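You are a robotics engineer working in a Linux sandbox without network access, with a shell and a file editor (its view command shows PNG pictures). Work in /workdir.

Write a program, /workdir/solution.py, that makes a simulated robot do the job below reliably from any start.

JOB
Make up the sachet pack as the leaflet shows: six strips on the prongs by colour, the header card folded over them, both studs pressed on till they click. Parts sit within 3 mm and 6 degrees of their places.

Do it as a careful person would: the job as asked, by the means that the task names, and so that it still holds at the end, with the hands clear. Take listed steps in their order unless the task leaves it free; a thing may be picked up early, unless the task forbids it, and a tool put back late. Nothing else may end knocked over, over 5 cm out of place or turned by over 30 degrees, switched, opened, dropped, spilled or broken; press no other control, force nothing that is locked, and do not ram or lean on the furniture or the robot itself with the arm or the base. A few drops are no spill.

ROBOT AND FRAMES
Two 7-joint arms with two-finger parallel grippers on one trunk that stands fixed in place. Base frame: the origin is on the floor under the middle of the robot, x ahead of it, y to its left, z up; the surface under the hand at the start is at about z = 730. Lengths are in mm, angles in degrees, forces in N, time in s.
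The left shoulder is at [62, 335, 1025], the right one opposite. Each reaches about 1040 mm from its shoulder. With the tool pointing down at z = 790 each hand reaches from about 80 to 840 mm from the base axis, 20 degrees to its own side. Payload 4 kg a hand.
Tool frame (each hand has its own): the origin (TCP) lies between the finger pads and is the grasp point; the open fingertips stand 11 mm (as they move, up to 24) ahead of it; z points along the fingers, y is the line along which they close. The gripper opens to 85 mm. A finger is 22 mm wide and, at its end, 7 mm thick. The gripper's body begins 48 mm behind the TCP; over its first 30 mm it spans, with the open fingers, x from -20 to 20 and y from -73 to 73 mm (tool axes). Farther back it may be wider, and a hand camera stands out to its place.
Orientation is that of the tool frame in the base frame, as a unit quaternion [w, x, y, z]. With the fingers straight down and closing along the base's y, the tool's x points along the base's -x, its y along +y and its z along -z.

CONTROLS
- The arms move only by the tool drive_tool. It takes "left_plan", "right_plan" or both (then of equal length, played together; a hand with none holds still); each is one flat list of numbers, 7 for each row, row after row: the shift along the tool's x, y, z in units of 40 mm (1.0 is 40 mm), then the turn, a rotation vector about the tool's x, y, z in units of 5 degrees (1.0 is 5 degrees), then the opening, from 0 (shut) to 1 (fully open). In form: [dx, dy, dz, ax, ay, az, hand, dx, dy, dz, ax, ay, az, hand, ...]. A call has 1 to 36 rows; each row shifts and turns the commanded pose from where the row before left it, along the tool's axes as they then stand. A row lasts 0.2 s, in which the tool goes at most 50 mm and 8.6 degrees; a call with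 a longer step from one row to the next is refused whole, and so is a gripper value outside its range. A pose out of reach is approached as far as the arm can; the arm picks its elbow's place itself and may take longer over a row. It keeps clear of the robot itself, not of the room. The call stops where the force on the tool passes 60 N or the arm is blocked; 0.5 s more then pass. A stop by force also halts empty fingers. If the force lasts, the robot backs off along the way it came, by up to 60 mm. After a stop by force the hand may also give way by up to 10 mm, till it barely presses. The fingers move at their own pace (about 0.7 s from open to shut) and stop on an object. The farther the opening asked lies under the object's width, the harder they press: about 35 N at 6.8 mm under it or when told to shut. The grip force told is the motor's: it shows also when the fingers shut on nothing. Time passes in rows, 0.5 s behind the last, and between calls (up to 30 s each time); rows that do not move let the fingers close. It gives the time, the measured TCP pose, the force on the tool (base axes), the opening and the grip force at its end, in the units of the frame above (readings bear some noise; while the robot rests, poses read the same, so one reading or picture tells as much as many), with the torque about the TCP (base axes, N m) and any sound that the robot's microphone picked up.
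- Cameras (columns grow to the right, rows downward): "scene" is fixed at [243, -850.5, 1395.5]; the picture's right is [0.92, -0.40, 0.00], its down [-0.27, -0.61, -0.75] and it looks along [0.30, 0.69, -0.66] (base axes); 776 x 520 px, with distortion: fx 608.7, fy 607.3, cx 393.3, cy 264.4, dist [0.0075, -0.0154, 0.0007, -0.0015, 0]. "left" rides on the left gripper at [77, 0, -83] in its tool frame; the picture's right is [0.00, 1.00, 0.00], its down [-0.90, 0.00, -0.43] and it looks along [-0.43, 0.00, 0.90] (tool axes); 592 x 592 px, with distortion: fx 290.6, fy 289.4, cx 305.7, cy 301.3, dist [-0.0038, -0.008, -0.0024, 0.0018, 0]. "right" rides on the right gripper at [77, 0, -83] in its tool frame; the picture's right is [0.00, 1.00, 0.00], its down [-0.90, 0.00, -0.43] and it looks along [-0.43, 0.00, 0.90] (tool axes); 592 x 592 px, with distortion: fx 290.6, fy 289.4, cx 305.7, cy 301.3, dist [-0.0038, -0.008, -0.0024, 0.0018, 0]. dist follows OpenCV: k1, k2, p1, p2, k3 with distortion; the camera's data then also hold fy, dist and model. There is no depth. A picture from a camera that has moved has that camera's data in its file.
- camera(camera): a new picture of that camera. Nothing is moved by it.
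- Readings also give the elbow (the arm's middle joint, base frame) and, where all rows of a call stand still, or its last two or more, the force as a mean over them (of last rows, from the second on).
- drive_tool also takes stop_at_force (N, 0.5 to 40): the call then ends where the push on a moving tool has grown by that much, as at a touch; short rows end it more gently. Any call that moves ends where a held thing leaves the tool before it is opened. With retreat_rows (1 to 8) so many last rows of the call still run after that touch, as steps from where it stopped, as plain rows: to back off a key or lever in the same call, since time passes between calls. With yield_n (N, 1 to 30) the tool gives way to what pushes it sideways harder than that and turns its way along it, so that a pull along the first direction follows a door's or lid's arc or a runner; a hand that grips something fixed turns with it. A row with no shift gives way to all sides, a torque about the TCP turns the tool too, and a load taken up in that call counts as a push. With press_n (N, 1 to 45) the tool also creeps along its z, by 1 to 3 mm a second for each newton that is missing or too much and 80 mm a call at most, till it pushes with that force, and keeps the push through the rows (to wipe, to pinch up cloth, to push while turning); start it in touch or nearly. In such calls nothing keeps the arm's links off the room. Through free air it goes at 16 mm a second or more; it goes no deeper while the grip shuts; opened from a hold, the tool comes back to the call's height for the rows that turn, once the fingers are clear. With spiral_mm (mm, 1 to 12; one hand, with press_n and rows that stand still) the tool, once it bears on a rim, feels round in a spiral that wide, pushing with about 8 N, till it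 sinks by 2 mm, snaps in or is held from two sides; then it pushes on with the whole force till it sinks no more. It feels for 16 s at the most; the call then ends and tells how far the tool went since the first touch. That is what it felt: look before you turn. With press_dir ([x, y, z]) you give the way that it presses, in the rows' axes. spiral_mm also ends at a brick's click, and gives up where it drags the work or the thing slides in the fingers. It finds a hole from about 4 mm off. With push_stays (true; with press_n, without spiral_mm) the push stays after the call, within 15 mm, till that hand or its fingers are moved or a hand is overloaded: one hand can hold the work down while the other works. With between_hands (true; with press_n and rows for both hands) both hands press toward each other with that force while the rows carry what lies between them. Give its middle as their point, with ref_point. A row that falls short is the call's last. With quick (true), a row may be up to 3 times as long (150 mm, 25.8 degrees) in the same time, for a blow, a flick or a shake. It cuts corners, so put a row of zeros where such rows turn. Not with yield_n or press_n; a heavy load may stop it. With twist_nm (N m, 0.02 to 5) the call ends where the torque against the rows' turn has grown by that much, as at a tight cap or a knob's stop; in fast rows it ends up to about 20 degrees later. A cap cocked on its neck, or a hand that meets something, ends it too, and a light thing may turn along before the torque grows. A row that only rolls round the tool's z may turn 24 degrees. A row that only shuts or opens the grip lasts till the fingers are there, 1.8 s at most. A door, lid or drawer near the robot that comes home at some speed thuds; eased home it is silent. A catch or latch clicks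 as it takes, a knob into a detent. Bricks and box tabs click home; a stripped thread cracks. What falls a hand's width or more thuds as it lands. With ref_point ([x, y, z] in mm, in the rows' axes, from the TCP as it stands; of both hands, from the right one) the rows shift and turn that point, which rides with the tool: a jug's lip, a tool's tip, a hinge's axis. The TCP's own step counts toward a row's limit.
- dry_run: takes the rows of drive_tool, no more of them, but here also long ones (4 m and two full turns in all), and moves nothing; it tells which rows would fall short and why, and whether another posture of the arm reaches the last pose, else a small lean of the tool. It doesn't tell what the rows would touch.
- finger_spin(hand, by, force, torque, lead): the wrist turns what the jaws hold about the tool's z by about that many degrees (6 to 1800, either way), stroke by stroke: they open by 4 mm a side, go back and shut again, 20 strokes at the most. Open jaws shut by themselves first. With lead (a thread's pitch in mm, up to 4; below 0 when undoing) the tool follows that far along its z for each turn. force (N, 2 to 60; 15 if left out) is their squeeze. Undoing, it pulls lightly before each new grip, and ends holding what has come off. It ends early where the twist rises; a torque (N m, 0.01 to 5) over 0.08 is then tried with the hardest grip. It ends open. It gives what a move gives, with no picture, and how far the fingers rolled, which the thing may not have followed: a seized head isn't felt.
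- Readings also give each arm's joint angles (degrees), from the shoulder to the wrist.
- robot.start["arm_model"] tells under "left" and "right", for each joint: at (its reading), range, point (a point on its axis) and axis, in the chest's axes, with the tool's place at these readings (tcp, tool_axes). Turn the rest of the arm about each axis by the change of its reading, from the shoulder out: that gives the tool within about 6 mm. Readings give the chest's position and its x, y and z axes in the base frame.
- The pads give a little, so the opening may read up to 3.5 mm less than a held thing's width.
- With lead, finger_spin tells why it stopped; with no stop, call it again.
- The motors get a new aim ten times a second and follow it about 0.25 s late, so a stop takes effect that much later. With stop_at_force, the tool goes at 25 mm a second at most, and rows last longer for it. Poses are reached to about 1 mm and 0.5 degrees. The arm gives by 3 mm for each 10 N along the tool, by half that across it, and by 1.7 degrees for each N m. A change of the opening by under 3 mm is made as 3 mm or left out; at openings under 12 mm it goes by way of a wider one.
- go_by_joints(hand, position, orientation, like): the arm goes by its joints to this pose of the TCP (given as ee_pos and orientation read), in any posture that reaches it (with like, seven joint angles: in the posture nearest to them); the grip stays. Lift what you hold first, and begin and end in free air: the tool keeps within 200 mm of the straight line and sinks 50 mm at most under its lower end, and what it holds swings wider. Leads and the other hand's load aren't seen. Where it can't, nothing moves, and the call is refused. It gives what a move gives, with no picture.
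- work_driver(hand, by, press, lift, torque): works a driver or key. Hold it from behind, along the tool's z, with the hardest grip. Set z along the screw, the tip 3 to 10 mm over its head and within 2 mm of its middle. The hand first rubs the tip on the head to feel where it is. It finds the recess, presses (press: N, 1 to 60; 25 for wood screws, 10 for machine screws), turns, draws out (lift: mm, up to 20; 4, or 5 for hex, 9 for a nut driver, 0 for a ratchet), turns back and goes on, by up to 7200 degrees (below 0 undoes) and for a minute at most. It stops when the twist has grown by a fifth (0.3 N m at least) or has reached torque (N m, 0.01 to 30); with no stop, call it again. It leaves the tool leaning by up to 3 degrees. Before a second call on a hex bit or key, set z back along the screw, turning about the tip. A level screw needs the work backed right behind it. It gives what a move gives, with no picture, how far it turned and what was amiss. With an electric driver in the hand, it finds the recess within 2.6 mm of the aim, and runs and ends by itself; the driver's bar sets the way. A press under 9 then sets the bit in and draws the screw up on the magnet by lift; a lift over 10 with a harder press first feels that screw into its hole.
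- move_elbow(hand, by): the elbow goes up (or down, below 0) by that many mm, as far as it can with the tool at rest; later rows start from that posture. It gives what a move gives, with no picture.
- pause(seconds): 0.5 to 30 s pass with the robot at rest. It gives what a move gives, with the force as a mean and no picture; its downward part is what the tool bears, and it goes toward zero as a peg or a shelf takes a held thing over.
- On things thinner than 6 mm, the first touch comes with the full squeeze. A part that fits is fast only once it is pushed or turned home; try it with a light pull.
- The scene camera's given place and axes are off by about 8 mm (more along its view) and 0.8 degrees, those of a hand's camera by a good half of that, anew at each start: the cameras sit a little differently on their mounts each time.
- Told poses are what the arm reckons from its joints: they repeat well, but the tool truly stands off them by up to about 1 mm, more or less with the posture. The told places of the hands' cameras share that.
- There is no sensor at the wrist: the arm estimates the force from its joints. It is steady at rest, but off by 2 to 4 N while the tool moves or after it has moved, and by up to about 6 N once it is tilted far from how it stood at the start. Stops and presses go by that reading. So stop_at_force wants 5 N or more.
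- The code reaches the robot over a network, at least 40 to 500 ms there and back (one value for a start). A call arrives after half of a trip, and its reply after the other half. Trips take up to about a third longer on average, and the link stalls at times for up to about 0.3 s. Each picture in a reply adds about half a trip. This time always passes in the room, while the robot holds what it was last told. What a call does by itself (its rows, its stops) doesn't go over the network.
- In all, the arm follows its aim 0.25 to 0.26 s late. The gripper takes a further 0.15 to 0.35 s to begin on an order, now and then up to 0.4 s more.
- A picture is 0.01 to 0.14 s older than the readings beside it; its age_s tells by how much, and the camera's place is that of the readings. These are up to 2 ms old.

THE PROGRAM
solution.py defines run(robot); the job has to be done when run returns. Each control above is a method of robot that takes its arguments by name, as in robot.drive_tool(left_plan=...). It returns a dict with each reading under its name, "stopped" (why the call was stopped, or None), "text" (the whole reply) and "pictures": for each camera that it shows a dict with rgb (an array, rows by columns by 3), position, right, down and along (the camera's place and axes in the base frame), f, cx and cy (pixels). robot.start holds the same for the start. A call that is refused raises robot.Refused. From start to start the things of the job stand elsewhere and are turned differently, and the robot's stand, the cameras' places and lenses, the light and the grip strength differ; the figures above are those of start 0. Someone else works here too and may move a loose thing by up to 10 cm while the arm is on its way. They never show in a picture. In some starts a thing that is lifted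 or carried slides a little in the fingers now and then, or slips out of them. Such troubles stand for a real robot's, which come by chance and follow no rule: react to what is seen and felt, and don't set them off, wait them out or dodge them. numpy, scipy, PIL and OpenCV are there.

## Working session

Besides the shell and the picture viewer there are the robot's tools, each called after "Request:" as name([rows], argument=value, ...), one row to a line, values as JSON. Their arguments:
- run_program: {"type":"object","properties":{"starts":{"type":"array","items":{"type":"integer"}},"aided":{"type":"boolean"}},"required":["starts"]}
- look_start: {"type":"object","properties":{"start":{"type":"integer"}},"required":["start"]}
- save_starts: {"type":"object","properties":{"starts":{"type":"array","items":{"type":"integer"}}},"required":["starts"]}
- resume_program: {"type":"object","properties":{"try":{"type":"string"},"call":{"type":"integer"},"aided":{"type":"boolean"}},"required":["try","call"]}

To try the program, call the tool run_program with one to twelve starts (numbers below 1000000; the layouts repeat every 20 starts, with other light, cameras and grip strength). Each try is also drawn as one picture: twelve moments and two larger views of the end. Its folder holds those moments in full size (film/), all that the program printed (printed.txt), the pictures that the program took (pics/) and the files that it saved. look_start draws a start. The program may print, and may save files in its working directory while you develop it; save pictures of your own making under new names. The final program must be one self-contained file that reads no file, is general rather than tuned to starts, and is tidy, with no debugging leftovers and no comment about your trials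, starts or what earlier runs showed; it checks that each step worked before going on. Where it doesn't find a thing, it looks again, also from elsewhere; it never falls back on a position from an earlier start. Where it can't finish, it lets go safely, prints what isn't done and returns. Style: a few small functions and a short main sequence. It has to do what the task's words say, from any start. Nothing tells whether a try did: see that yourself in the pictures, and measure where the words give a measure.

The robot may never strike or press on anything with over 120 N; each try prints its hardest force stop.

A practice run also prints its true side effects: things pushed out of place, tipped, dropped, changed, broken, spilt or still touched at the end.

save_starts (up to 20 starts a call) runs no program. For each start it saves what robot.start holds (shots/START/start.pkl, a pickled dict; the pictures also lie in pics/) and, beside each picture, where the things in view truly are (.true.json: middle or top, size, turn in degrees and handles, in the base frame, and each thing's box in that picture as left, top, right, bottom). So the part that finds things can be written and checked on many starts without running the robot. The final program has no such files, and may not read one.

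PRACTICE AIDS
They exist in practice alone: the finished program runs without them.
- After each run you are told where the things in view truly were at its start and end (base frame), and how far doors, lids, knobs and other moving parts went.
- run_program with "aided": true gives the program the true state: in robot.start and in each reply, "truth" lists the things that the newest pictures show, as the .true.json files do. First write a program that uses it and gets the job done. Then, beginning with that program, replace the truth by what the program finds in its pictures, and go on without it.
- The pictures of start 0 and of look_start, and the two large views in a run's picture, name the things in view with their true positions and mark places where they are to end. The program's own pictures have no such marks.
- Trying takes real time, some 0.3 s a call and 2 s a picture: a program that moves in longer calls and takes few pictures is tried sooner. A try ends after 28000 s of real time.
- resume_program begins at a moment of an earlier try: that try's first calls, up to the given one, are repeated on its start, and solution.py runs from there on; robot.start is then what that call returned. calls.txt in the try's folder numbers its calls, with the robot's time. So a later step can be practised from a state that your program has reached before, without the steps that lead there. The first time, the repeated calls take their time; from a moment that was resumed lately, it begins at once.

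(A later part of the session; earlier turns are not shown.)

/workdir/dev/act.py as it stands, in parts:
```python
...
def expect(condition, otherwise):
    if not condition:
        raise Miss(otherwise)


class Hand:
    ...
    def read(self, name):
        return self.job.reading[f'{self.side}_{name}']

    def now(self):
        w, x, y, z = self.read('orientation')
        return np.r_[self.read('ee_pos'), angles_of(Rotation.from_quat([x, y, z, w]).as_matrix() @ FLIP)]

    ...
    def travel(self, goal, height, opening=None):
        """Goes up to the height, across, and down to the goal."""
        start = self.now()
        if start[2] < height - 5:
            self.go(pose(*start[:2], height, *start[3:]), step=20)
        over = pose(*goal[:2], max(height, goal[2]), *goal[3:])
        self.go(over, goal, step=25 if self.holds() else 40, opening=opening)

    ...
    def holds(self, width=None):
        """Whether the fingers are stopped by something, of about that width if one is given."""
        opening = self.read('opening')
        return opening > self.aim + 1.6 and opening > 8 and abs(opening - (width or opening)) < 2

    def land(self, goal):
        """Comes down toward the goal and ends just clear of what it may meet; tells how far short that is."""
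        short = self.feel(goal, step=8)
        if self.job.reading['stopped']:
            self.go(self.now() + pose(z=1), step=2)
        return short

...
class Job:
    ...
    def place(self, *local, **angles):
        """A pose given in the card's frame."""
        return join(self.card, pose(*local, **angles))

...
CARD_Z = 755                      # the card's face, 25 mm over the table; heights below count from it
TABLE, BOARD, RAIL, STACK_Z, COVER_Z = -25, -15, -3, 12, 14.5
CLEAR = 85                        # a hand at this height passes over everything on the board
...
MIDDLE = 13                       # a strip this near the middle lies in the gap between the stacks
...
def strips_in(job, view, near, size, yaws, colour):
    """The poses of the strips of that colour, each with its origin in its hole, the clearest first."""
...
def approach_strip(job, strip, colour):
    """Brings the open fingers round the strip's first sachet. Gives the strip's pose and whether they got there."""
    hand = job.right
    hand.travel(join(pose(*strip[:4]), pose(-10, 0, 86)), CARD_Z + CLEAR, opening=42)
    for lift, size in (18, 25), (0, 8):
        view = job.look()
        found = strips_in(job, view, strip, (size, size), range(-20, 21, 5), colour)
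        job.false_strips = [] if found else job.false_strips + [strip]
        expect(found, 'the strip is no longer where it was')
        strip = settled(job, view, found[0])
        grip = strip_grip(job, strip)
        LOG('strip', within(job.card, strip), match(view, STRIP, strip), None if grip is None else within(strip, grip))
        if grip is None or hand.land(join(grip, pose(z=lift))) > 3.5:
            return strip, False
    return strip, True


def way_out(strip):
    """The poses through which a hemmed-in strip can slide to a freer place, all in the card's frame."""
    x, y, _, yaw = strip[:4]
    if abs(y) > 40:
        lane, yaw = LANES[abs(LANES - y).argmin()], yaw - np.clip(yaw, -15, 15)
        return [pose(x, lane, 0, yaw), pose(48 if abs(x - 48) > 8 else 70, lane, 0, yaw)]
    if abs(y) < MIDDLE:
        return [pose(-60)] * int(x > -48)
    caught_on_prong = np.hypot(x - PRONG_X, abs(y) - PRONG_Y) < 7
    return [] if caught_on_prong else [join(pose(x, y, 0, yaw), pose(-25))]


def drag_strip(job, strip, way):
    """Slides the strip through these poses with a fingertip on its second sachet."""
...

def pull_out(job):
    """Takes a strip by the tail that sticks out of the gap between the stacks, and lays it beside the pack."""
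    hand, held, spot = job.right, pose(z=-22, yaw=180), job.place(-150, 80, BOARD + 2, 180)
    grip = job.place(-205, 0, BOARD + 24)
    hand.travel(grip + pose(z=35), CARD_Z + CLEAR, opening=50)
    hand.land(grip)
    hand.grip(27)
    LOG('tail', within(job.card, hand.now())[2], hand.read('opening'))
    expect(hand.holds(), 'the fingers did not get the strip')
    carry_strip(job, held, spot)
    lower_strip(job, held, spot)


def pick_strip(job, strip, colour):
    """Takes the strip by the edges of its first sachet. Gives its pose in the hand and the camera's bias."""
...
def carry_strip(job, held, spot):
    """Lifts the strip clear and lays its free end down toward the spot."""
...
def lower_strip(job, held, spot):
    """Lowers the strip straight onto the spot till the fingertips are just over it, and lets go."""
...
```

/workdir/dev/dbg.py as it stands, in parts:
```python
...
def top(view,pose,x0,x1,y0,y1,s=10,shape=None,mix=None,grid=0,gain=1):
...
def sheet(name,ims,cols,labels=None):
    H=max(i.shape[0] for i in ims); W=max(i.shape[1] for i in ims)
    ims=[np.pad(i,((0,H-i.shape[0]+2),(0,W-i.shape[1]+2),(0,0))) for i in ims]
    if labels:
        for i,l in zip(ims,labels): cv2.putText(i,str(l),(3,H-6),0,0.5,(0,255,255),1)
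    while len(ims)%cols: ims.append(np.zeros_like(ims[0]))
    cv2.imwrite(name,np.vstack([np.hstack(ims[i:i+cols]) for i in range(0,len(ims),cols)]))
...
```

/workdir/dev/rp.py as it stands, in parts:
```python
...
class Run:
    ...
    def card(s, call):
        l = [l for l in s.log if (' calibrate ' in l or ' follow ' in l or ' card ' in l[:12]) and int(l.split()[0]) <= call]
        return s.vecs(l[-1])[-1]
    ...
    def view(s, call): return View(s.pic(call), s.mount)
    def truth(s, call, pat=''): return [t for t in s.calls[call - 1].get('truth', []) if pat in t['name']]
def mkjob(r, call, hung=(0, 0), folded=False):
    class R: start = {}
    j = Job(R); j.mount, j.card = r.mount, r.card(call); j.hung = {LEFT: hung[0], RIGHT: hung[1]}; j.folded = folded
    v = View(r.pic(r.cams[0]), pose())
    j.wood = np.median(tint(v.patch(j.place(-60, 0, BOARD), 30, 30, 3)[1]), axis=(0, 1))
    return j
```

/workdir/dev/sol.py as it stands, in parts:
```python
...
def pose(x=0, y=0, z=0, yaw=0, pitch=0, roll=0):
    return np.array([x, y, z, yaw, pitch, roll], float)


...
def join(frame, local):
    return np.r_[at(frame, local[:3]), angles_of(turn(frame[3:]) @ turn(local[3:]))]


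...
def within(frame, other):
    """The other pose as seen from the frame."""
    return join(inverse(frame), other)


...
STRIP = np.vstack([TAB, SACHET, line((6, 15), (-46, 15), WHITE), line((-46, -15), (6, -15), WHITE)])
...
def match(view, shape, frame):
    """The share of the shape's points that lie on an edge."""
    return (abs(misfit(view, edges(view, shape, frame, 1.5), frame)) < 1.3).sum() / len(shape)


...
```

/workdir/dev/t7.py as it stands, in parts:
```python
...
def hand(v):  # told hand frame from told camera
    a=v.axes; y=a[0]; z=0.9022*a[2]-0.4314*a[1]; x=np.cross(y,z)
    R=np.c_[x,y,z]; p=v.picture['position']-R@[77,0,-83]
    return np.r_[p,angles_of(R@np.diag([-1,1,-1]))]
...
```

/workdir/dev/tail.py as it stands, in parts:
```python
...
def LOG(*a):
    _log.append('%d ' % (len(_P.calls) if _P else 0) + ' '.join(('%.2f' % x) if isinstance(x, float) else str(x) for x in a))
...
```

```bash
cd /workdir && sed -n 420,850p dev/act.py; cat dev/tail.py; cat dev/mk.sh dev/brief.sh
```

```text
def pick_strip(job, strip, colour):
    """Takes the strip by the edges of its first sachet. Gives its pose in the hand and the camera's bias."""
    hand = job.right
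    strip, round_it = approach_strip(job, strip, colour)
    if round_it:
        hand.grip(32)
        hand.grip(27)
        view = job.look()
        seen = fit(view, STRIP, strip, STRIP_PLAY)
        LOG('gripped', hand.read('opening'), match(view, STRIP, seen))
        if hand.holds(STRIP_WIDTH) and match(view, STRIP, seen) > 0.5:
            strip = settled(job, view, seen)
            LOG('held', within(hand.now(), strip), within(seen, strip))
            return within(hand.now(), strip), within(seen, strip)
        hand.grip(38)
    way = way_out(within(job.card, strip))
    if way:
        drag_strip(job, strip, way)
    if abs(within(job.card, strip)[1]) < MIDDLE:
        pull_out(job)
    raise Miss('the fingers did not get the strip')


def held_strip(job, held, bias):
    """The strip's pose in the hand as it is seen now, for it may have slid."""
    view, hand = job.look(), job.right.now()
    for guess in [join(hand, held)] + search(view, STRIP_SIGNS, join(hand, held), (15, 5), (-5, 0, 5))[:2]:
        seen = fit(view, STRIP, guess, pose(4, 1, 4, 3, 8, 3))
        LOG('  in hand', within(hand, join(seen, bias)), match(view, STRIP, seen))
        if match(view, STRIP, seen) > 0.62:
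            return within(hand, join(seen, bias))
    return held


def carry_strip(job, held, spot):
    """Lifts the strip clear and lays its free end down toward the spot."""
    hand, lifted = job.right, job.right.now()
    lifted[2] = CARD_Z + 152
    down = [join(join(spot, pose(x, 0, z)), inverse(held)) for x, z in ((-72, 113), (-33, 82), (-12, 50), (0, 30))]
    for way, step in ([lifted], 25), ([np.r_[down[0][:2], lifted[2], down[0][3:]]], 25), (down, 15):
        hand.go(*way, step=step)
        expect(hand.holds(), 'the strip slipped out of the fingers')


def lower_strip(job, held, spot):
    """Lowers the strip straight onto the spot till the fingertips are just over it, and lets go."""
    hand, goal = job.right, join(spot, inverse(held))
    hand.settle(goal + pose(z=27))
    goal[2] = max(goal[2] + 1.5, spot[2] + 21.5)
    hand.feel(goal, step=4, force=6)
    hand.grip(38)


def look_at_prongs(job):
    view = next(job.views([OVER_CARD], opening=85))
    follow_card(job, view)
    return view


def on_prong(view, spot, colour, askew):
    strip = fit(view, STRIP, spot, pose(3, 3, 0, 3), (5, 3, 1.5, 1))
    off = within(spot, strip)
    LOG('on prong', off, match(view, STRIP, strip), colour_of(view, strip))
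    return (match(view, STRIP, strip) > 0.6 and colour_of(view, strip) == colour
            and np.linalg.norm(off[:2]) < 2.4 and abs(off[3]) < askew)


def hang_strip(job, colour, side):
    strip = find_strip(job, colour, side)
    if apart(strip, next_place(job, side)) > 8 or not on_prong(look_at_prongs(job), next_place(job, side), colour, 7):
        held, bias = pick_strip(job, strip, colour)
        carry_strip(job, held, next_place(job, side))
        lower_strip(job, held_strip(job, held, bias), next_place(job, side))
        expect(on_prong(look_at_prongs(job), next_place(job, side), colour, 7), 'the strip is not on its prong')
    job.hung[side] += 1


def straighten(job):
    """Shuts the fingers on the edges of each stack, which brings its strips into line."""
    hand = job.right
    for side in LEFT, RIGHT:
        way = [job.place(x, side * 33, z) for x, z in ((-12, 50), (-12, 24), (-38, 23))]
        hand.travel(way[0], CARD_Z + 60, opening=60)
        expect(hand.feel(*way[1:]) < 3, 'the fingers did not get round the strips')
        hand.go(job.place(-38, side * PRONG_Y, 22), step=3, opening=42)
        hand.grip(27)
        LOG('comb', hand.read('opening'), hand.read('force'))
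        expect(hand.holds(STRIP_WIDTH), 'the strips did not come into line')
        hand.grip(40)
    view = look_at_prongs(job)
    expect(all(on_prong(view, next_place(job, side) - pose(z=4), COLOURS[count - 1], 3)
               for side, count in job.hung.items()), 'a strip is not in its place')


# ---------------------------------------------------------------- the fold

LAG = 1.2                         # a finger that slides the flap gets this far ahead of it
DOWN_AND_IN = 0, -0.3, -1         # pressing so, the leaning finger doesn't tip the card over its edge


def by_point(job, point, roll, *places):
    """Poses of a rolled hand that bring one point of its fingers to these places on the card."""
    return [join(job.place(*place, roll=roll), pose(*np.negative(point))) for place in places]


def swing(radius, y, z, angles):
    """Places on an arc round the card's first crease."""
    return [(18 + radius * np.cos(angle), y, z + radius * np.sin(angle)) for angle in np.radians(angles)]


def raise_flap(job):
    """The open left hand's lower finger goes under the flap from the side and stands it up."""
    hand, finger = job.left, ((-11, 42.5, -11), -50)
    hand.go(*by_point(job, *finger, (20, 250, 195), (52, 90, 45)), opening=85)
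    hand.go(*by_point(job, *finger, (52, 60, 12)), step=15)
    expect(hand.feel(*by_point(job, *finger, (52, 50, -4), (52, 38, -7)), step=6, force=10) < 3,
           'the finger did not get under the flap')
    hand.go(*by_point(job, *finger, *swing(34, 38, -6.5, range(10, 101, 10))), step=7)
    hand.go(*by_point(job, *finger, (60, 38, 29), (70, 60, 35)), step=7)
    hand.go(*by_point(job, *finger, (70, 80, 75)), opening=0)


def lay_flap(job):
    """The shut left hand sweeps the flap over the prongs and keeps it down."""
    hand, finger = job.left, ((-11, 7, -24), -50)
    hand.go(*by_point(job, *finger, (58, 50, 31)))
    hand.go(*by_point(job, *finger, (56, 36, 29)), step=10)
    hand.go(*by_point(job, *finger, *swing(50, 36, -10, range(50, 91, 10)),
                      *swing(26, 36, COVER_Z, range(100, 181, 10))), step=4)
    hand.press(7, toward=DOWN_AND_IN, push_stays=True)


def measure_pack(job):
    """Measures the folded card anew. Gives how far the flap lies ahead of its place over the card's back."""
    view = next(job.views([(10, -PRONG_Y, CLEAR)], opening=42))
    cover = fit(view, COVER, job.place(0, 0, COVER_Z), pose(3, 3, 0, 2), (5, 3, 1.5, 1))
    expect(match(view, COVER, cover) > 0.6, 'the flap is not down')
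    cover, back = within(job.card, cover), within(job.card, fit(view, CARD_BACK, job.card, pose(3), (2, 1, 1)))
    job.card = job.place(back[0], cover[1], 0, cover[3])
    LOG('cover', cover[0] - back[0], cover, back[0])
    LOG('card', job.card)
    return cover[0] - back[0]


def fold(job):
    """Folds the card while the right hand holds it down; the left hand stays on the flap."""
    above, touch = by_point(job, (11, -7, -24), 30, (-23, PRONG_Y, 45), (-23, PRONG_Y, 16))
    job.right.travel(above, CARD_Z + CLEAR, opening=0)
    job.right.go(touch, step=10)
    job.right.press(12, push_stays=True)
    raise_flap(job)
    lay_flap(job)
    job.folded = True
    job.right.go(job.right.now() + pose(-5, -5, 25), step=8)
    shift = turn(job.card[3:]) @ [LAG - measure_pack(job), 0, 0]
    job.left.press(8, job.left.now() + pose(*shift), toward=DOWN_AND_IN, push_stays=True)
    measure_pack(job)


def nudge_flap(job, by):
    """Slides the pinned flap within the play of its holes."""
    hand, touch = job.right, job.place(0, 0, COVER_Z + 25)
    hand.travel(touch + pose(z=20), CARD_Z + 60, opening=0)
    hand.feel(touch, step=4)
    hand.press(7, push_stays=True)
    hand.press(7, join(hand.now(), pose(by)))
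    hand.go(hand.now() + pose(z=12), step=4)


def leave_flap(job):
    start = job.left.now()
    job.left.go(start + pose(0, 5, 10), step=4)
    job.left.go(start + pose(-20, 85, 90), LEFT_REST)


# ---------------------------------------------------------------- the studs

STUD_WIDTH = 14.5
STUD_FACE = 10.5                  # the height of a stud's shoulder, which is what the camera sees as its rim
STUD_GRIP = 17
STUD_SEAT = 25.5
TIPPING = -90, 65                 # set down at this yaw and pitch, a stud tips onto its next side
RIGHT_LOOKOUTS = (55, -110, 145), (55, -30, 190), (-80, -150, 220), (55, -220, 145)
STUD_LOOKOUTS = (55, 0, 190), (55, 130, 145), *RIGHT_LOOKOUTS, (-80, 150, 220), (55, 240, 145)


def seat(job, side):
    return job.place(PRONG_X, side * PRONG_Y, STUD_SEAT)


def round_spots(job, view, near, size):
    """Round spots of a stud's size that are greyer than the board and not green."""
    points, colours = view.patch(near, *size, 1)
    green, blue = cv2.split(cv2.GaussianBlur(tint(colours), (0, 0), 1) - job.wood)
    grey = cv2.morphologyEx(np.uint8((blue > 0.14) & (green < 0.27)), cv2.MORPH_OPEN,
                            cv2.getStructuringElement(cv2.MORPH_ELLIPSE, (11, 11)))
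    _, labels, stats, _ = cv2.connectedComponentsWithStats(grey)
    depth = cv2.distanceTransform(grey, cv2.DIST_L2, 5)
    for label in np.flatnonzero((130 < stats[:, 4]) & (stats[:, 4] < 400)):
        middle = np.unravel_index((depth * (labels == label)).argmax(), depth.shape)
        if stats[label, 4] < 6 * depth[middle] ** 2 and all(abs(np.subtract(middle, size)) < np.subtract(size, 7)):
            yield pose(*points[middle], job.card[3])


def studs_in(job, view, near, size):
    """The loose studs in view, each at the height of what it stands on; heights like near's are tried first."""
    studs, face = [], CARD_Z + STUD_FACE
    for level in sorted((COVER_Z, STACK_Z, 0, RAIL, BOARD, TABLE), key=lambda level: abs(face + level - near[2])):
        for spot in round_spots(job, view, pose(*near[:2], face + level, near[3]), size):
            new = all(np.linalg.norm(view.pixels(spot[:3]) - view.pixels(other[:3])) > 8 for other in studs)
            if new and ground(job, spot) == level and view.clear_of_fingers(spot[:3]):
                studs.append(fit(view, STUD, spot, pose(3, 3)))
                LOG('  stud', within(job.card, studs[-1])[:3])
    return [stud for stud in studs if (job.folded or ground(job, stud) < 0)
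            and all(apart(stud, seat(job, side)) > 8 for side in job.fastened)]


def stud_at(job, view, stud):
    green, blue = cv2.split(tint(view.patch(stud, 4, 4, 1)[1]) - job.wood)
    LOG('  stud at', float(np.quantile(green, 0.75)), float(np.quantile(blue, 0.25)))
    return np.quantile(blue, 0.25) > 0.08 and np.quantile(green, 0.75) < 0.25


def find_studs(job, lookouts, count, wanted=lambda job, stud: True):
    """Looks from one place after another till it has seen that many loose studs of the wanted kind."""
    job.loose_studs, spots = [], []
    for view in job.views(lookouts, opening=85):
        for stud in studs_in(job, view, job.place(-57, 0, STUD_SEAT), (192, 430)):
            may_be_glare = ground(job, stud) == STACK_Z and all(apart(stud, spot) > 4 for spot in spots)
            spots.append(stud)
            if not may_be_glare and all(apart(stud, other) > 10 for other in job.loose_studs):
                job.loose_studs.append(stud)
        studs = [stud for stud in job.loose_studs if wanted(job, stud)]
        if len(studs) >= count:
            break
    return studs


def finger_room(job, stud, yaw):
    """How far the fingers stay from everything else when they come down on the stud at that yaw."""
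    fingers = [(x, y, 0) for x in (-11, 0, 11) for y in (-24, -14, 14, 24)]
    points = at(within(job.card, pose(*stud[:3], job.card[3] + yaw)), fingers)[:, None, :2]
    others = [other for other in job.loose_studs + [seat(job, LEFT), seat(job, RIGHT)] if apart(other, stud) > 8]
    boxes = np.array([*obstacles(job), *[(*within(job.card, other)[:2], 8, 8, other[2] - CARD_Z) for other in others]])
    boxes = boxes[boxes[:, 4] > ground(job, stud) + 1]
    return (abs(points - boxes[:, :2]) - boxes[:, 2:4]).max(2).min()


def is_upright(view, stud):
    """Whether the stud, seen from straight above, shows its round top rather than its square side or its hole."""
    top = view.patch(stud, 4, 4, 1)[1].mean(2)
    LOG('  upright', match(view, STUD, stud), float(top.min() / np.median(top)))
    return match(view, STUD, stud) > 0.8 and top.min() > 0.55 * np.median(top)


def pick_stud(job, stud):
    """Takes the stud by its sides. Gives its pose in the hand."""
    hand, (x, y) = job.right, within(job.card, stud)[:2]
    view = next(job.views([(min(x + CAMERA_X, 135), y, 75)], opening=28))
    found = studs_in(job, view, stud, (35, 35))
    expect(found, 'the stud is no longer where it was')
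    stud = min(found, key=lambda other: apart(other, stud))
    upright = is_upright(view, stud)
    yaws = 0 if upright else TIPPING[0], 0, -20, 20, -45, 45, -70, -90, -110
    stud[3] = job.card[3] + max(yaws, key=lambda yaw: min(finger_room(job, stud, yaw), 3))
    hand.travel(stud + pose(z=STUD_GRIP + 18), CARD_Z + 75)
    expect(stud_at(job, job.look(), stud), 'the stud is no longer where it was')
    expect(hand.feel(stud + pose(z=STUD_GRIP)) < 2.5, 'something is in the way of the fingers')
    hand.grip(0)
    expect(hand.holds(), 'the fingers did not get the stud')
    if not upright:
        by_its_ends = hand.read('opening') < STUD_WIDTH - 1.2
        put_stud_aside(job, *(0, 0) if by_its_ends else TIPPING)
        raise Miss('a stud does not stand upright')
    return within(hand.now(), stud) * [1, 0, 1, 0, 0, 0]


def free_spot(job):
    """A place for a stud on the board, to the right of the card."""
    return max((job.place(60, y, BOARD) for y in (-110, -150, -190)),
               key=lambda spot: min([40] + [apart(spot, stud) for stud in job.loose_studs]))


def put_stud_aside(job, yaw=0, pitch=0):
    middle = join(free_spot(job), pose(0, 0, 10 if pitch else 5, yaw, pitch))
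    goal = join(middle, pose(z=STUD_GRIP + 4.5))
    job.right.travel(goal + pose(z=13), CARD_Z + 67)
    job.right.feel(goal, step=3, force=6)
    job.right.grip(24)


def press_stud(job, held, side):
    """Presses the held stud on the prong till it clicks."""
    hand = job.right
    hand.travel(join(seat(job, side) + pose(z=24), inverse(held)), CARD_Z + 67)
    expect(hand.holds(STUD_WIDTH), 'the stud slipped out of the fingers')
    view = job.look()
    seen = fit(view, HELD_STUD, join(hand.now(), held), pose(3, 1))
    shift, held = within(hand.now(), seen) - held, within(hand.now(), seen)
    LOG('held stud', held, shift, match(view, HELD_STUD, seen))
    expect(match(view, HELD_STUD, seen) > 0.6 and abs(shift[0] + 0.5) < 1.7, 'the stud has shifted in the fingers')
    hand.settle(join(seat(job, side) + pose(z=10), inverse(held)))
    hand.feel(join(seat(job, side) + pose(z=2), inverse(held)), step=2)
    for search_width in {}, {'spiral_mm': 4}:
        if 'snap' not in job.reading['text']:
            hand.press(20, **search_width)
    LOG('pressed', within(seat(job, side), join(hand.now(), held)))
    expect('snap' in job.reading['text'], 'the stud did not click')
    job.fastened.append(side)
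    hand.grip(26)


def fasten(job, stud, side):
    held = pick_stud(job, stud)
    try:
        press_stud(job, held, side)
    finally:
        if job.right.holds():
            put_stud_aside(job)


def in_reach(job, stud):
    """Whether the right hand can get at the stud while the left one is on the flap."""
    return within(job.card, stud)[1] < -10


def arrange_studs(job):
    """Sees to it that no stud is in the left finger's way and that one is in reach."""
    for _ in range(3):
        studs = find_studs(job, STUD_LOOKOUTS, 2)
        expect(studs, 'no stud was found')
        in_the_way = [stud for stud in studs if all(abs(within(job.card, stud)[:2] - (63, 45)) < (23, 28))]
        if not in_the_way and any(in_reach(job, stud) for stud in studs):
            return
        pick_stud(job, (in_the_way or studs)[0])
        put_stud_aside(job)
    raise Miss('the studs could not be moved out of the way')


def first_stud(job):
    for stud in find_studs(job, RIGHT_LOOKOUTS, 1, in_reach)[:1]:
        fasten(job, stud, RIGHT)


def close_card(job):
    """Folds the card and pins the flap with the first stud before it can spring back."""
    insist(arrange_studs, job)
    try:
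        fold(job)
        insist(first_stud, job)
    finally:
        leave_flap(job)
        job.folded = bool(job.fastened)
    expect(job.fastened, 'no stud was in reach')


def second_stud(job):
    measure_pack(job)
    studs = find_studs(job, STUD_LOOKOUTS, 1)
    expect(studs, 'the second stud was not found')
    fasten(job, studs[0], LEFT)


def check_pack(job):
    """Sees that the flap lies right over the card's back and that both studs are on."""
    for _ in range(5):
        lead = measure_pack(job)
        LOG('final', lead)
        if abs(lead - 0.2) < 0.7:
            break
        nudge_flap(job, 0.2 - lead - 0.5 * np.sign(lead))
    expect(abs(measure_pack(job)) < 3, 'the flap is not in its place')
    view = job.look()
    expect(all(stud_at(job, view, seat(job, side)) for side in (LEFT, RIGHT)), 'a stud is not on its prong')


# ---------------------------------------------------------------- the job

def let_go(job):
    """Sets down what the right hand may hold, and takes that hand away."""
    hand = job.right
    for _ in range(3):
        with suppress(Miss, job.robot.Refused):
            if hand.holds():
                hand.feel(pose(*hand.now()[:2], CARD_Z + BOARD + 25, hand.now()[3]))
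                hand.grip(hand.read('opening') + 10)
            return unwind(job)


def insist(step, job, *details):
    """Does a step, and starts it afresh when it goes wrong."""
    for _ in range(TRIES):
        try:
            return step(job, *details)
        except Miss as miss:
            reason = miss
            LOG('RETRY', miss)
            let_go(job)
    raise Trouble(reason)


def get_ready(job):
    job.left.go(LEFT_REST)
    unwind(job)
    find_card(job)
    calibrate(job)


def run(robot):
    job = Job(robot)
    steps = [('finding the card', get_ready)]
    for colour in COLOURS:
        steps += [(f'the left {colour} strip', hang_strip, colour, LEFT),
                  (f'the right {colour} strip', hang_strip, colour, RIGHT), (f'lining up the {colour}', straighten)]
    steps += [('the fold with the first stud', close_card), ('the second stud', second_stud),
              ('the last check', check_pack)]
    try:
        while steps:
            _, step, *details = steps[0]
            insist(step, job, *details)
            del steps[0]
    except (Trouble, robot.Refused) as trouble:
        LOG('NOT DONE', trouble)
        print(f'Stopped, as {trouble}. Not done:', ', '.join(step[0] for step in steps))
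    let_go(job)


# ---- dev only
import pickle, traceback, random
np.set_printoptions(precision=2, suppress=True, linewidth=200)
INJECT = dict(strip=0.3, stud=0.4)
_log = []
class _Proxy:
    def __init__(s, robot):
        s.r, s.start, s.Refused, s.calls = robot, robot.start, robot.Refused, []
        s.fuse, s.holding, s.rng = None, False, random.Random()
    def inject(s, kw):
        plan = np.reshape(kw['right_plan'], (-1, 7)).copy()
        if s.fuse is None or len(kw) > 1 or not plan[:, :6].any():
            return kw, False
        if s.fuse >= len(plan):
            s.fuse -= len(plan); return kw, False
        k, s.fuse = s.fuse, None
        plan = plan[:k + 3]; plan[k:, 6] = (s.width + 1.3) / 85
        return dict(right_plan=[float(v) for v in plan.ravel()]), True
    def __getattr__(s, name):
        def call(**kw):
            dropped = False
            if 'right_plan' in kw: kw, dropped = s.inject(kw)
            try:
                out = getattr(s.r, name)(**kw)
            except Exception as e:
                s.calls.append(dict(name=name, kw=kw, text='EXC %r' % e)); LOG('EXC', name, e); raise
            if dropped: out['stopped'] = 'INJECTED: the held thing left the tool'
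            s.calls.append(dict({k: v for k, v in out.items() if k != 'pictures'}, name=name, kw=kw))
            if 'right_plan' in kw:
                w = out['right_opening']
                holding = w > 10 and w > kw['right_plan'][-1] * 85 + 1.8 and not dropped
                if holding and not s.holding:
                    kind = 'strip' if w > 25 else 'stud'
                    s.width = w
                    s.fuse = s.rng.randrange(2, 22 if kind == 'strip' else 14) if s.rng.random() < INJECT[kind] else None
                if not holding: s.fuse = None
                s.holding = holding
            extra = [x for x in out['text'].split('\n') if x.startswith('heard')]
            if extra or out['stopped']: LOG('   *', extra, out['stopped'], out.get('right_ee_pos'))
            return out
        return call
def LOG(*a):
    _log.append('%d ' % (len(_P.calls) if _P else 0) + ' '.join(('%.2f' % x) if isinstance(x, float) else str(x) for x in a))
_P = None
_run = run
def run(robot):
    global _P
    _P = _Proxy(robot); _log.clear()
    try:
        _run(_P)
    except Exception:
        LOG(traceback.format_exc()); print(traceback.format_exc()[-600:])
    open('log.txt', 'w').write('\n'.join(_log) + '\n')
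    pickle.dump(_P.calls, open('calls.pkl', 'wb'))
    print('retries', sum('RETRY' in l for l in _log), 'injected', sum('INJECTED' in l for l in _log))
cd /workdir; cat dev/see.py dev/act.py dev/tail.py > solution.py; cp solution.py dev/sol.py; python -c "import solution"
N=${N:-14}
for d in "$@"; do echo "== $d"; grep -E "INJECTED|RETRY|NOT DONE|GAVE|EXC|Error|drag|tail|stray|final|left the tool|strip \[.*None" runs/$d/log.txt | sed -e 's/INJECTED: the held thing left the tool/INJ/' -e 's/  */ /g' -e 's/; the commanded pose[^[]*/ /' -e 's/(right hand)//' -e 's/\.[0-9]*\([] ,]\)/\1/g' -e "s/RETRY the/-/" -e "s/\['heard: thud'\]//" | grep -v "part slipped" | uniq -f1 | cut -c1-110 | head -$N | paste -sd'|' ; done
```

```bash
cd /workdir && for s in 3 4 5; do echo == $s; grep -vE "calibrate|follow|in hand|gripped|held|comb" runs/025_start$s/log.txt | grep -nE -B1 -A3 "drag|tail|None" | cut -c1-150 | sed -e 's/  */ /g' | head -32; done; cat dev/drops.py
```

```text
== 3
== 4
39-265 * [] stopped in row 8 (right hand): the force on the tool changed by as much as was asked; the commanded pose now lies on the row's line, as
40:265 drag [-3.83 1.78 15.17 19.66 -2.89 0.13] 35.40 [-60. 0. 0. 0. 0. 0.]
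41:270 tail 9.20 29.70
42-272 RETRY the part slipped out of the fingers
43-278 strip [-163.63 -1.85 4.42 -8.59 -9.03 3.28] 0.95 [-37.34 0.24 20.13 -0. 0. -0. ]
44:283 tail 8.30 30.00
45-289 * [] stopped in row 7 (right hand): the force on the tool changed by as much as was asked; the commanded pose now lies on the row's line, as
46-290 RETRY the fingers did not get the strip
47:297 strip [ 9.66 67.64 -5.98 1.52 0.77 -28.59] 1.00 None
48-300 * [] stopped in row 13 (right hand): the force on the tool changed by as much as was asked; the commanded pose now lies on the row's line, a
49:300 drag [ 9.66 67.64 -5.98 1.52 0.77 -28.59] 12.60 [48. 86. 0. 0. 0. 0.]
50-301 RETRY the fingers did not get the strip
51-308 strip [ 45.88 87.88 -13. -3.74 0. 0. ] 1.00 [-34. -0. 22. 0. 0. 0.]
52-310 strip [ 46.11 87.9 -13. -3.67 0. 0. ] 0.99 [-34. 0. 22. 0. 0. 0.]
== 5
23-166 * [] stopped in row 21 (right hand): the force on the tool changed by as much as was asked; the commanded pose now lies on the row's line, a
24:174 strip [-16.25 -9.18 10. 10.88 0. 0. ] 0.95 None
25-177 * [] stopped in row 8 (right hand): the force on the tool changed by as much as was asked; the commanded pose now lies on the row's line, as
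26:177 drag [-16.25 -9.18 10. 10.88 0. 0. ] 36.00 [-60. 0. 0. 0. 0. 0.]
27:182 tail 9.20 29.90
28-188 * [] stopped in row 7 (right hand): the force on the tool changed by as much as was asked; the commanded pose now lies on the row's line, as
29-189 RETRY the fingers did not get the strip
30-196 strip [ 10.66 47.43 12.18 -17.41 -9.79 -21.6 ] 0.95 [-26.75 -2.67 22.74 -0. 0. -0. ]
--
32-207 * [] stopped in row 12 (right hand): the force on the tool changed by as much as was asked; the commanded pose now lies on the row's line, a
33:207 drag [ 9.98 47.7 12.62 -17.48 -11.18 -22.24] 19.60 [48. 86. 0. -2.48 0. 0. ]
34-208 RETRY the fingers did not get the strip
35-215 strip [ 32.59 99.31 -13. -0.25 0. 0. ] 0.95 [-28. -0. 22. 0. 0. 0.]
36-217 strip [ 32.67 99.52 -13. -0.24 0. 0. ] 0.92 [-28. 0. 22. 0. 0. 0.]
37-226 * [] stopped in row 13 (right hand): the force on the tool changed by as much as was asked; the commanded pose now lies on the row's line, a
38:226 drag [ 32.67 99.52 -13. -0.24 0. 0. ] 15.90 [48. 86. 0. 0. 0. 0.]
39-227 RETRY the fingers did not get the strip
40-235 strip [ 48.03 84.74 -9.03 -3.32 0.5 -12.47] 0.87 [-34.15 -3.83 17.32 -0.11 -0.49 12.47]
41-237 strip [ 48.04 84.88 -9.59 -3.56 -0.26 -11.85] 0.92 [-33.92 -3.85 18.34 0.05 0.25 11.85]
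--
43-243 * [] stopped in row 13 (right hand): the force on the tool changed by as much as was asked; the commanded pose now lies on the row's line, a
44:243 drag [ 48.04 84.88 -9.59 -3.56 -0.26 -11.85] 15.80 [70. 86. 0. 0. 0. 0.]
45-244 RETRY the fingers did not get the strip
46-251 strip [ 71.25 91.16 -9.29 1.25 0.69 -10.15] 0.96 [-34.22 -3.15 17.6 -0.12 -0.68 10.15]
47-253 strip [ 71.04 91.36 -9.7 1.12 -0.03 -10.31] 1.00 [-33.99 -3.35 18.41 0.01 0.03 10.31]
import sys; sys.path.insert(0,'/workdir/dev')
from rp import *
ims=[];lab=[]
for s in sys.argv[1:]:
    r=Run(s)
    for call in r.at('left the tool'):
        if r.calls[call-1]['right_opening']<24: continue
        c=[c for c in r.cams if c>call][:1]
        if not c: continue
        v=r.view(c[0]); card=r.card(call)
        h=within(card,pose(*r.calls[call-1]['right_ee_pos']))[:3]
        y=np.clip(h[1],-170,170)
        ims.append(top(v,join(card,pose(0,y,-4)),-220,100,-130,130,s=0.62)); lab.append('%s.%s %d'%(s[1:3],s[9:],call))
sheet('v/a.png',ims,8,lab)
```

```bash
cd /workdir && cp dev/act.py dev/act_v4.py && python - <<'E'
import re
s=open('dev/act.py').read()
s=s.replace("""    if abs(y) < MIDDLE:
        return [pose(-60)] * int(x > -48)
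""","""    if abs(y) < MIDDLE:
        return [pose(-68, y, 0, yaw)] * int(x > -58)
""")
old=s[s.index("def pull_out(job):"):s.index("def pick_strip(")]
new='''def pull_out(job, strip):
    """Takes a strip where it sticks out behind the stacks, and lays it beside the pack."""
    hand, (x, y, _, yaw) = job.right, strip[:4]
    held, spot = pose(z=-22, yaw=180), job.place(-195, 84 if y > 0 else -84, BOARD + 2, 180)
    grip = job.place(-212, y - (212 + x) * np.tan(np.radians(np.clip(yaw, -30, 30))), BOARD + 24, yaw)
    hand.travel(grip + pose(z=35), CARD_Z + CLEAR, opening=60)
    hand.land(grip)
    hand.grip(27)
    LOG('tail', within(job.card, hand.now())[2], hand.read('opening'))
    expect(hand.holds(), 'the fingers did not get the strip')
    carry_strip(job, held, spot)
    lower_strip(job, held, spot)


'''
s=s.replace(old,new)
s=s.replace("""    way = way_out(within(job.card, strip))
    if way:
        drag_strip(job, strip, way)
    if abs(within(job.card, strip)[1]) < MIDDLE:
        pull_out(job)
""","""    way = [within(job.card, strip), *way_out(within(job.card, strip))]
    if way[1:]:
        drag_strip(job, strip, way[1:])
    if abs(way[0][1]) < MIDDLE:
        pull_out(job, way[-1])
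""")
open('dev/act.py','w').write(s)
E
sed -i 's/^INJECT = .*/INJECT = dict(strip=0.3, stud=0.0)/' dev/tail.py && sh dev/mk.sh; tail -30 runs/025_start3/log.txt | cut -c1-140
```

```text
268 RETRY the fingers did not get the strip
275 strip [ 2.71 24.57 14.    0.92  0.    0.  ] 0.88 [-34.   0.  22.   0.   0.   0.]
277 strip [ 1.25 25.64 14.    0.44  0.    0.  ] 0.83 [-34.   0.  22.   0.   0.   0.]
281 gripped 27.30 0.65
282 RETRY the fingers did not get the strip
289 strip [ 2.46 24.85 14.    1.07  0.    0.  ] 0.97 [-34.   0.  22.   0.   0.   0.]
291 strip [ 1.78 26.08 14.    0.5   0.    0.  ] 0.90 [-34.   0.  22.   0.   0.   0.]
295 gripped 27.30 0.74
296 RETRY the fingers did not get the strip
303 strip [ 2.66 24.94 14.    0.98  0.    0.  ] 0.96 [-34.   0.  22.   0.   0.   0.]
305 strip [ 1.45 25.62 14.    0.57  0.    0.  ] 0.86 [-34.  -0.  22.   0.   0.   0.]
309 gripped 27.30 0.68
310 RETRY the fingers did not get the strip
317 strip [ 2.8  24.94 14.    1.02  0.    0.  ] 0.92 [-34.   0.  22.   0.   0.   0.]
319 strip [ 1.53 26.03 14.    0.66  0.    0.  ] 0.90 [-34.  -0.  22.   0.   0.   0.]
323 gripped 27.30 0.77
324 RETRY the fingers did not get the strip
331 strip [ 2.78 24.89 14.    0.96  0.    0.  ] 0.90 [-34.   0.  22.   0.   0.   0.]
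333 strip [ 1.25 26.04 14.    0.56  0.    0.  ] 0.86 [-34.   0.  22.   0.   0.   0.]
337 gripped 27.30 0.74
338 RETRY the fingers did not get the strip
345 strip [ 2.52 24.78 14.    0.98  0.    0.  ] 0.90 [-34.   0.  22.   0.   0.   0.]
347 strip [ 1.26 25.75 14.    0.46  0.    0.  ] 0.81 [-34.   0.  22.   0.   0.   0.]
351 gripped 27.30 0.75
352 RETRY the fingers did not get the strip
359 strip [ 2.73 25.26 14.    0.95  0.    0.  ] 0.94 [-34.   0.  22.   0.   0.   0.]
361 strip [ 1.55 26.01 14.    0.57  0.    0.  ] 0.86 [-34.   0.  22.   0.   0.   0.]
365 gripped 27.30 0.68
366 RETRY the fingers did not get the strip
369 NOT DONE the fingers did not get the strip
```

```bash
cd /workdir && awk '$1>=170 && $1<=268' runs/025_start3/log.txt | cut -c1-130 | sed -e 's/  */ /g' | head -40; ls runs/025_start3 runs/025_start3/film | head -30; cat dev/rp.py
```

```text
173 strip [ 30.76 -124.51 -11.1 0.23 14.27 0.05] 1.00 [-34. -0. 16. 0. 0. 0.]
175 strip [ 30.86 -124.43 -11.71 0.25 14.09 -0.13] 1.00 [-34. 0. 16. 0. 0. -0.]
179 gripped 30.00 0.98
179 held [ 34.37 0.66 -16.22 0.49 -0.82 0.2 ] [-0. 0. -0. 0. 0. 0.]
182 * ['heard: thud'] INJECTED: the held thing left the tool [404.0, -254.7, 871.0]
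182 RETRY the part slipped out of the fingers
183 * [] stopped in row 19 (right hand): the force on the tool changed by as much as was asked; the commanded pose now lies on 
191 strip [ 2.7 24.78 14. 0.87 0. 0. ] 0.93 [-34. 0. 22. 0. 0. 0.]
193 strip [ 1.23 25.85 14. 0.56 0. 0. ] 0.85 [-34. 0. 22. 0. 0. 0.]
197 gripped 27.50 0.72
198 RETRY the fingers did not get the strip
205 strip [ 2.84 24.81 14. 0.92 0. 0. ] 0.96 [-34. 0. 22. 0. 0. 0.]
207 strip [ 1.43 25.79 14. 0.52 0. 0. ] 0.92 [-34. -0. 22. 0. 0. 0.]
211 gripped 27.50 0.71
212 RETRY the fingers did not get the strip
219 strip [ 2.76 24.54 14. 0.88 0. 0. ] 0.94 [-34. 0. 22. 0. 0. 0.]
221 strip [ 1.55 25.85 14. 0.7 0. 0. ] 0.88 [-34. 0. 22. 0. 0. 0.]
225 gripped 27.50 0.66
226 RETRY the fingers did not get the strip
233 strip [ 2.75 24.71 14. 0.91 0. 0. ] 0.91 [-34. 0. 22. 0. 0. 0.]
235 strip [ 1.43 25.93 14. 0.48 0. 0. ] 0.86 [-34. 0. 22. 0. 0. 0.]
239 gripped 27.50 0.71
240 RETRY the fingers did not get the strip
247 strip [ 2.5 24.51 14. 0.96 0. 0. ] 0.89 [-34. 0. 22. 0. 0. 0.]
249 strip [ 1.46 25.89 14. 0.47 0. 0. ] 0.85 [-34. 0. 22. 0. 0. 0.]
253 gripped 27.30 0.68
254 RETRY the fingers did not get the strip
261 strip [ 2.65 24.63 14. 0.9 0. 0. ] 0.91 [-34. 0. 22. 0. 0. 0.]
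263 strip [ 1.39 25.73 14. 0.65 0. 0. ] 0.86 [-34. 0. 22. 0. 0. 0.]
267 gripped 27.30 0.68
268 RETRY the fingers did not get the strip
runs/025_start3:
calls.pkl
calls.txt
film
film.png
log.txt
pics
printed.txt
solution.py

runs/025_start3/film:
00_0s.png
01_38s.png
02_62s.png
03_93s.png
04_116s.png
05_149s.png
06_188s.png
07_235s.png
08_295s.png
09_390s.png
10_483s.png
11_592s.png
"""Replay helpers: pictures of a run by call number."""
import sys, glob, json, pickle, re, numpy as np, cv2
sys.path.insert(0, '/workdir/dev')
import sol
from sol import *
from dbg import top, sheet
class Run:
    def __init__(s, name):
        s.dir = name if '/' in name else '/workdir/runs/' + name
        s.calls = pickle.load(open(s.dir + '/calls.pkl', 'rb'))
        s.log = open(s.dir + '/log.txt').read().split('\n')
        s.cams = [i + 1 for i, c in enumerate(s.calls) if c['name'] == 'camera']
        files = sorted(f for f in glob.glob(s.dir + '/pics/*.png') if '/000_' not in f)
        s.files = dict(zip(s.cams, files[-len(s.cams):]))
        l = [l for l in s.log if ' calibrate ' in l]
        s.mount = s.vecs(l[-1])[0] if l else pose()
    @staticmethod
    def vecs(l): return [np.array(v.split(), float) for v in re.findall(r'\[([-\d. e+]+)\]', l)]
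    def card(s, call):
        l = [l for l in s.log if (' calibrate ' in l or ' follow ' in l or ' card ' in l[:12]) and int(l.split()[0]) <= call]
        return s.vecs(l[-1])[-1]
    def at(s, word): return [int(l.split()[0]) for l in s.log if word in l]
    def pic(s, call):
        f = s.files[call]
        p = json.load(open(f[:-3] + 'json')); p = {k: np.array(v) if isinstance(v, list) else v for k, v in p.items()}
        p['rgb'] = cv2.imread(f)[:, :, ::-1].copy()
        return p
    def view(s, call): return View(s.pic(call), s.mount)
    def truth(s, call, pat=''): return [t for t in s.calls[call - 1].get('truth', []) if pat in t['name']]
def mkjob(r, call, hung=(0, 0), folded=False):
    class R: start = {}
    j = Job(R); j.mount, j.card = r.mount, r.card(call); j.hung = {LEFT: hung[0], RIGHT: hung[1]}; j.folded = folded
    v = View(r.pic(r.cams[0]), pose())
    j.wood = np.median(tint(v.patch(j.place(-60, 0, BOARD), 30, 30, 3)[1]), axis=(0, 1))
    return j
```

```bash
cd /workdir && python - <<'E'
import sys; sys.path.insert(0,'dev')
from rp import *
r=Run('025_start3')
print([c for c in r.cams if 182<c<200])
ims=[top(r.view(c),join(r.card(c),pose(0,0,8)),-200,80,-110,110,s=1.6) for c in [c for c in r.cams if 182<c<194][:3]]
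sheet('v/a.png',ims,3,['a','b','c'])
print(r.calls[182]['text'][:400])
print([ (t['name'],t.get('middle')) for t in r.truth(197,'chilli')])
E
```

```text
[189, 191, 193, 197]
time: 317.8
left_ee_pos: [399.8, 329.8, 1050.3]
left_orientation: [0.0, 0.001, 1.0, -0.001]
left_force: [1.2, 0.4, -1.3]
left_wrist_torque: [0.0, 0.18, 0.04]
left_opening: 85.3
left_finger_force: 0.1
left_joint angles: [-30.6, 7.0, -34.0, 99.6, 4.0, 74.6, 175.8]
left_elbow: [98.0, 360.1, 1442.9]
right_ee_pos: [405.2, -254.0, 789.5]
right_orientation: [-0.001, 0.008, 1.0, 0.0]
right_force: [1.0, -0
[('chilli strip', None), ('chilli strip', None), ('second sachet of the first chilli strip', None), ('second sachet of the other chilli strip', None)]
```

View /workdir/v/a.png

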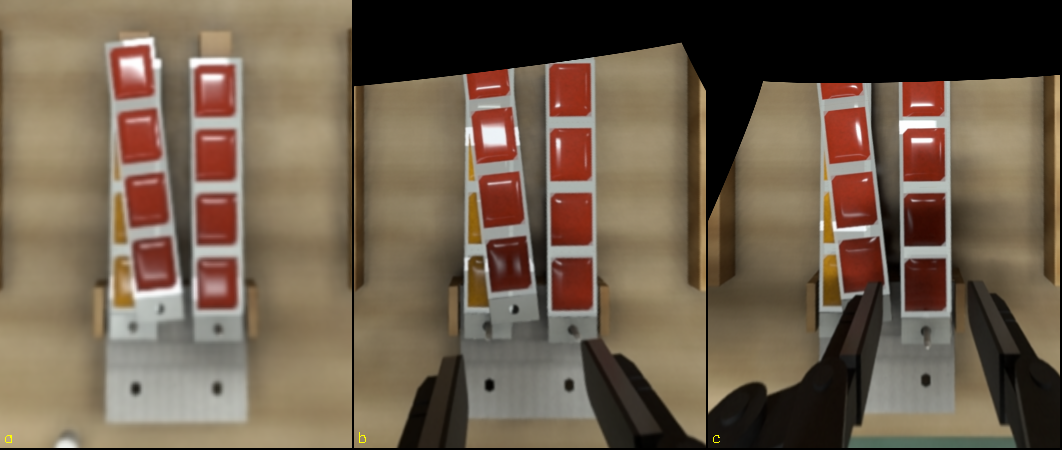

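```bash
cd /workdir && python - <<'E'
import sys; sys.path.insert(0,'dev')
from rp import *
r=Run('025_start3')
j=mkjob(r,189,(3,2))
v=r.view(189)
ss=strips_in(j,v,j.place(-70,0,-4),(190,430),range(0,360,5),'chilli')
for s in ss: print(within(j.card,s),match(v,STRIP,s))
v=r.view(191)
for s in ss:
    print('->',[ (within(j.card,f), round(match(v,STRIP,f),2)) for f in strips_in(j,v,s,(25,25),range(-20,21,5),'chilli')])
print(within(j.card,pose(*r.calls[190]['right_ee_pos'])))
E
```

```text
[-0.9  25.37 23.73  2.05  5.85  2.6 ] 0.9819819819819819
[-10.03 -10.58  15.74   6.34   2.34  -1.81] 0.8288288288288288
[-48.68   2.8  -68.23 -89.75  -2.22  -9.56] 0.5585585585585585
-> [(array([ 3.48, 25.28, 12.22,  1.05,  0.54,  1.65]), np.float64(0.93))]
-> [(array([ 3.48, 25.31, 12.21,  1.1 ,  0.57,  1.64]), np.float64(0.93)), (array([ -8.83, -10.61,  11.88,   6.45,   0.87,   0.26]), np.float64(0.86))]
-> []Traceback (most recent call last):
  File "<stdin>", line 11, in <module>
KeyError: 'right_ee_pos'
```

```bash
cd /workdir && python - <<'E'
s=open('dev/act.py').read()
old="""        found = strips_in(job, view, strip, (size, size), range(-20, 21, 5), colour)
"""
new="""        found = [other for other in strips_in(job, view, strip, (size, size), range(-20, 21, 5), colour)
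                 if abs(within(strip, other)[1]) < 22]
"""
assert old in s
s=s.replace(old,new)
open('dev/act.py','w').write(s)
E
sh dev/mk.sh
```

```text
(no output)
```

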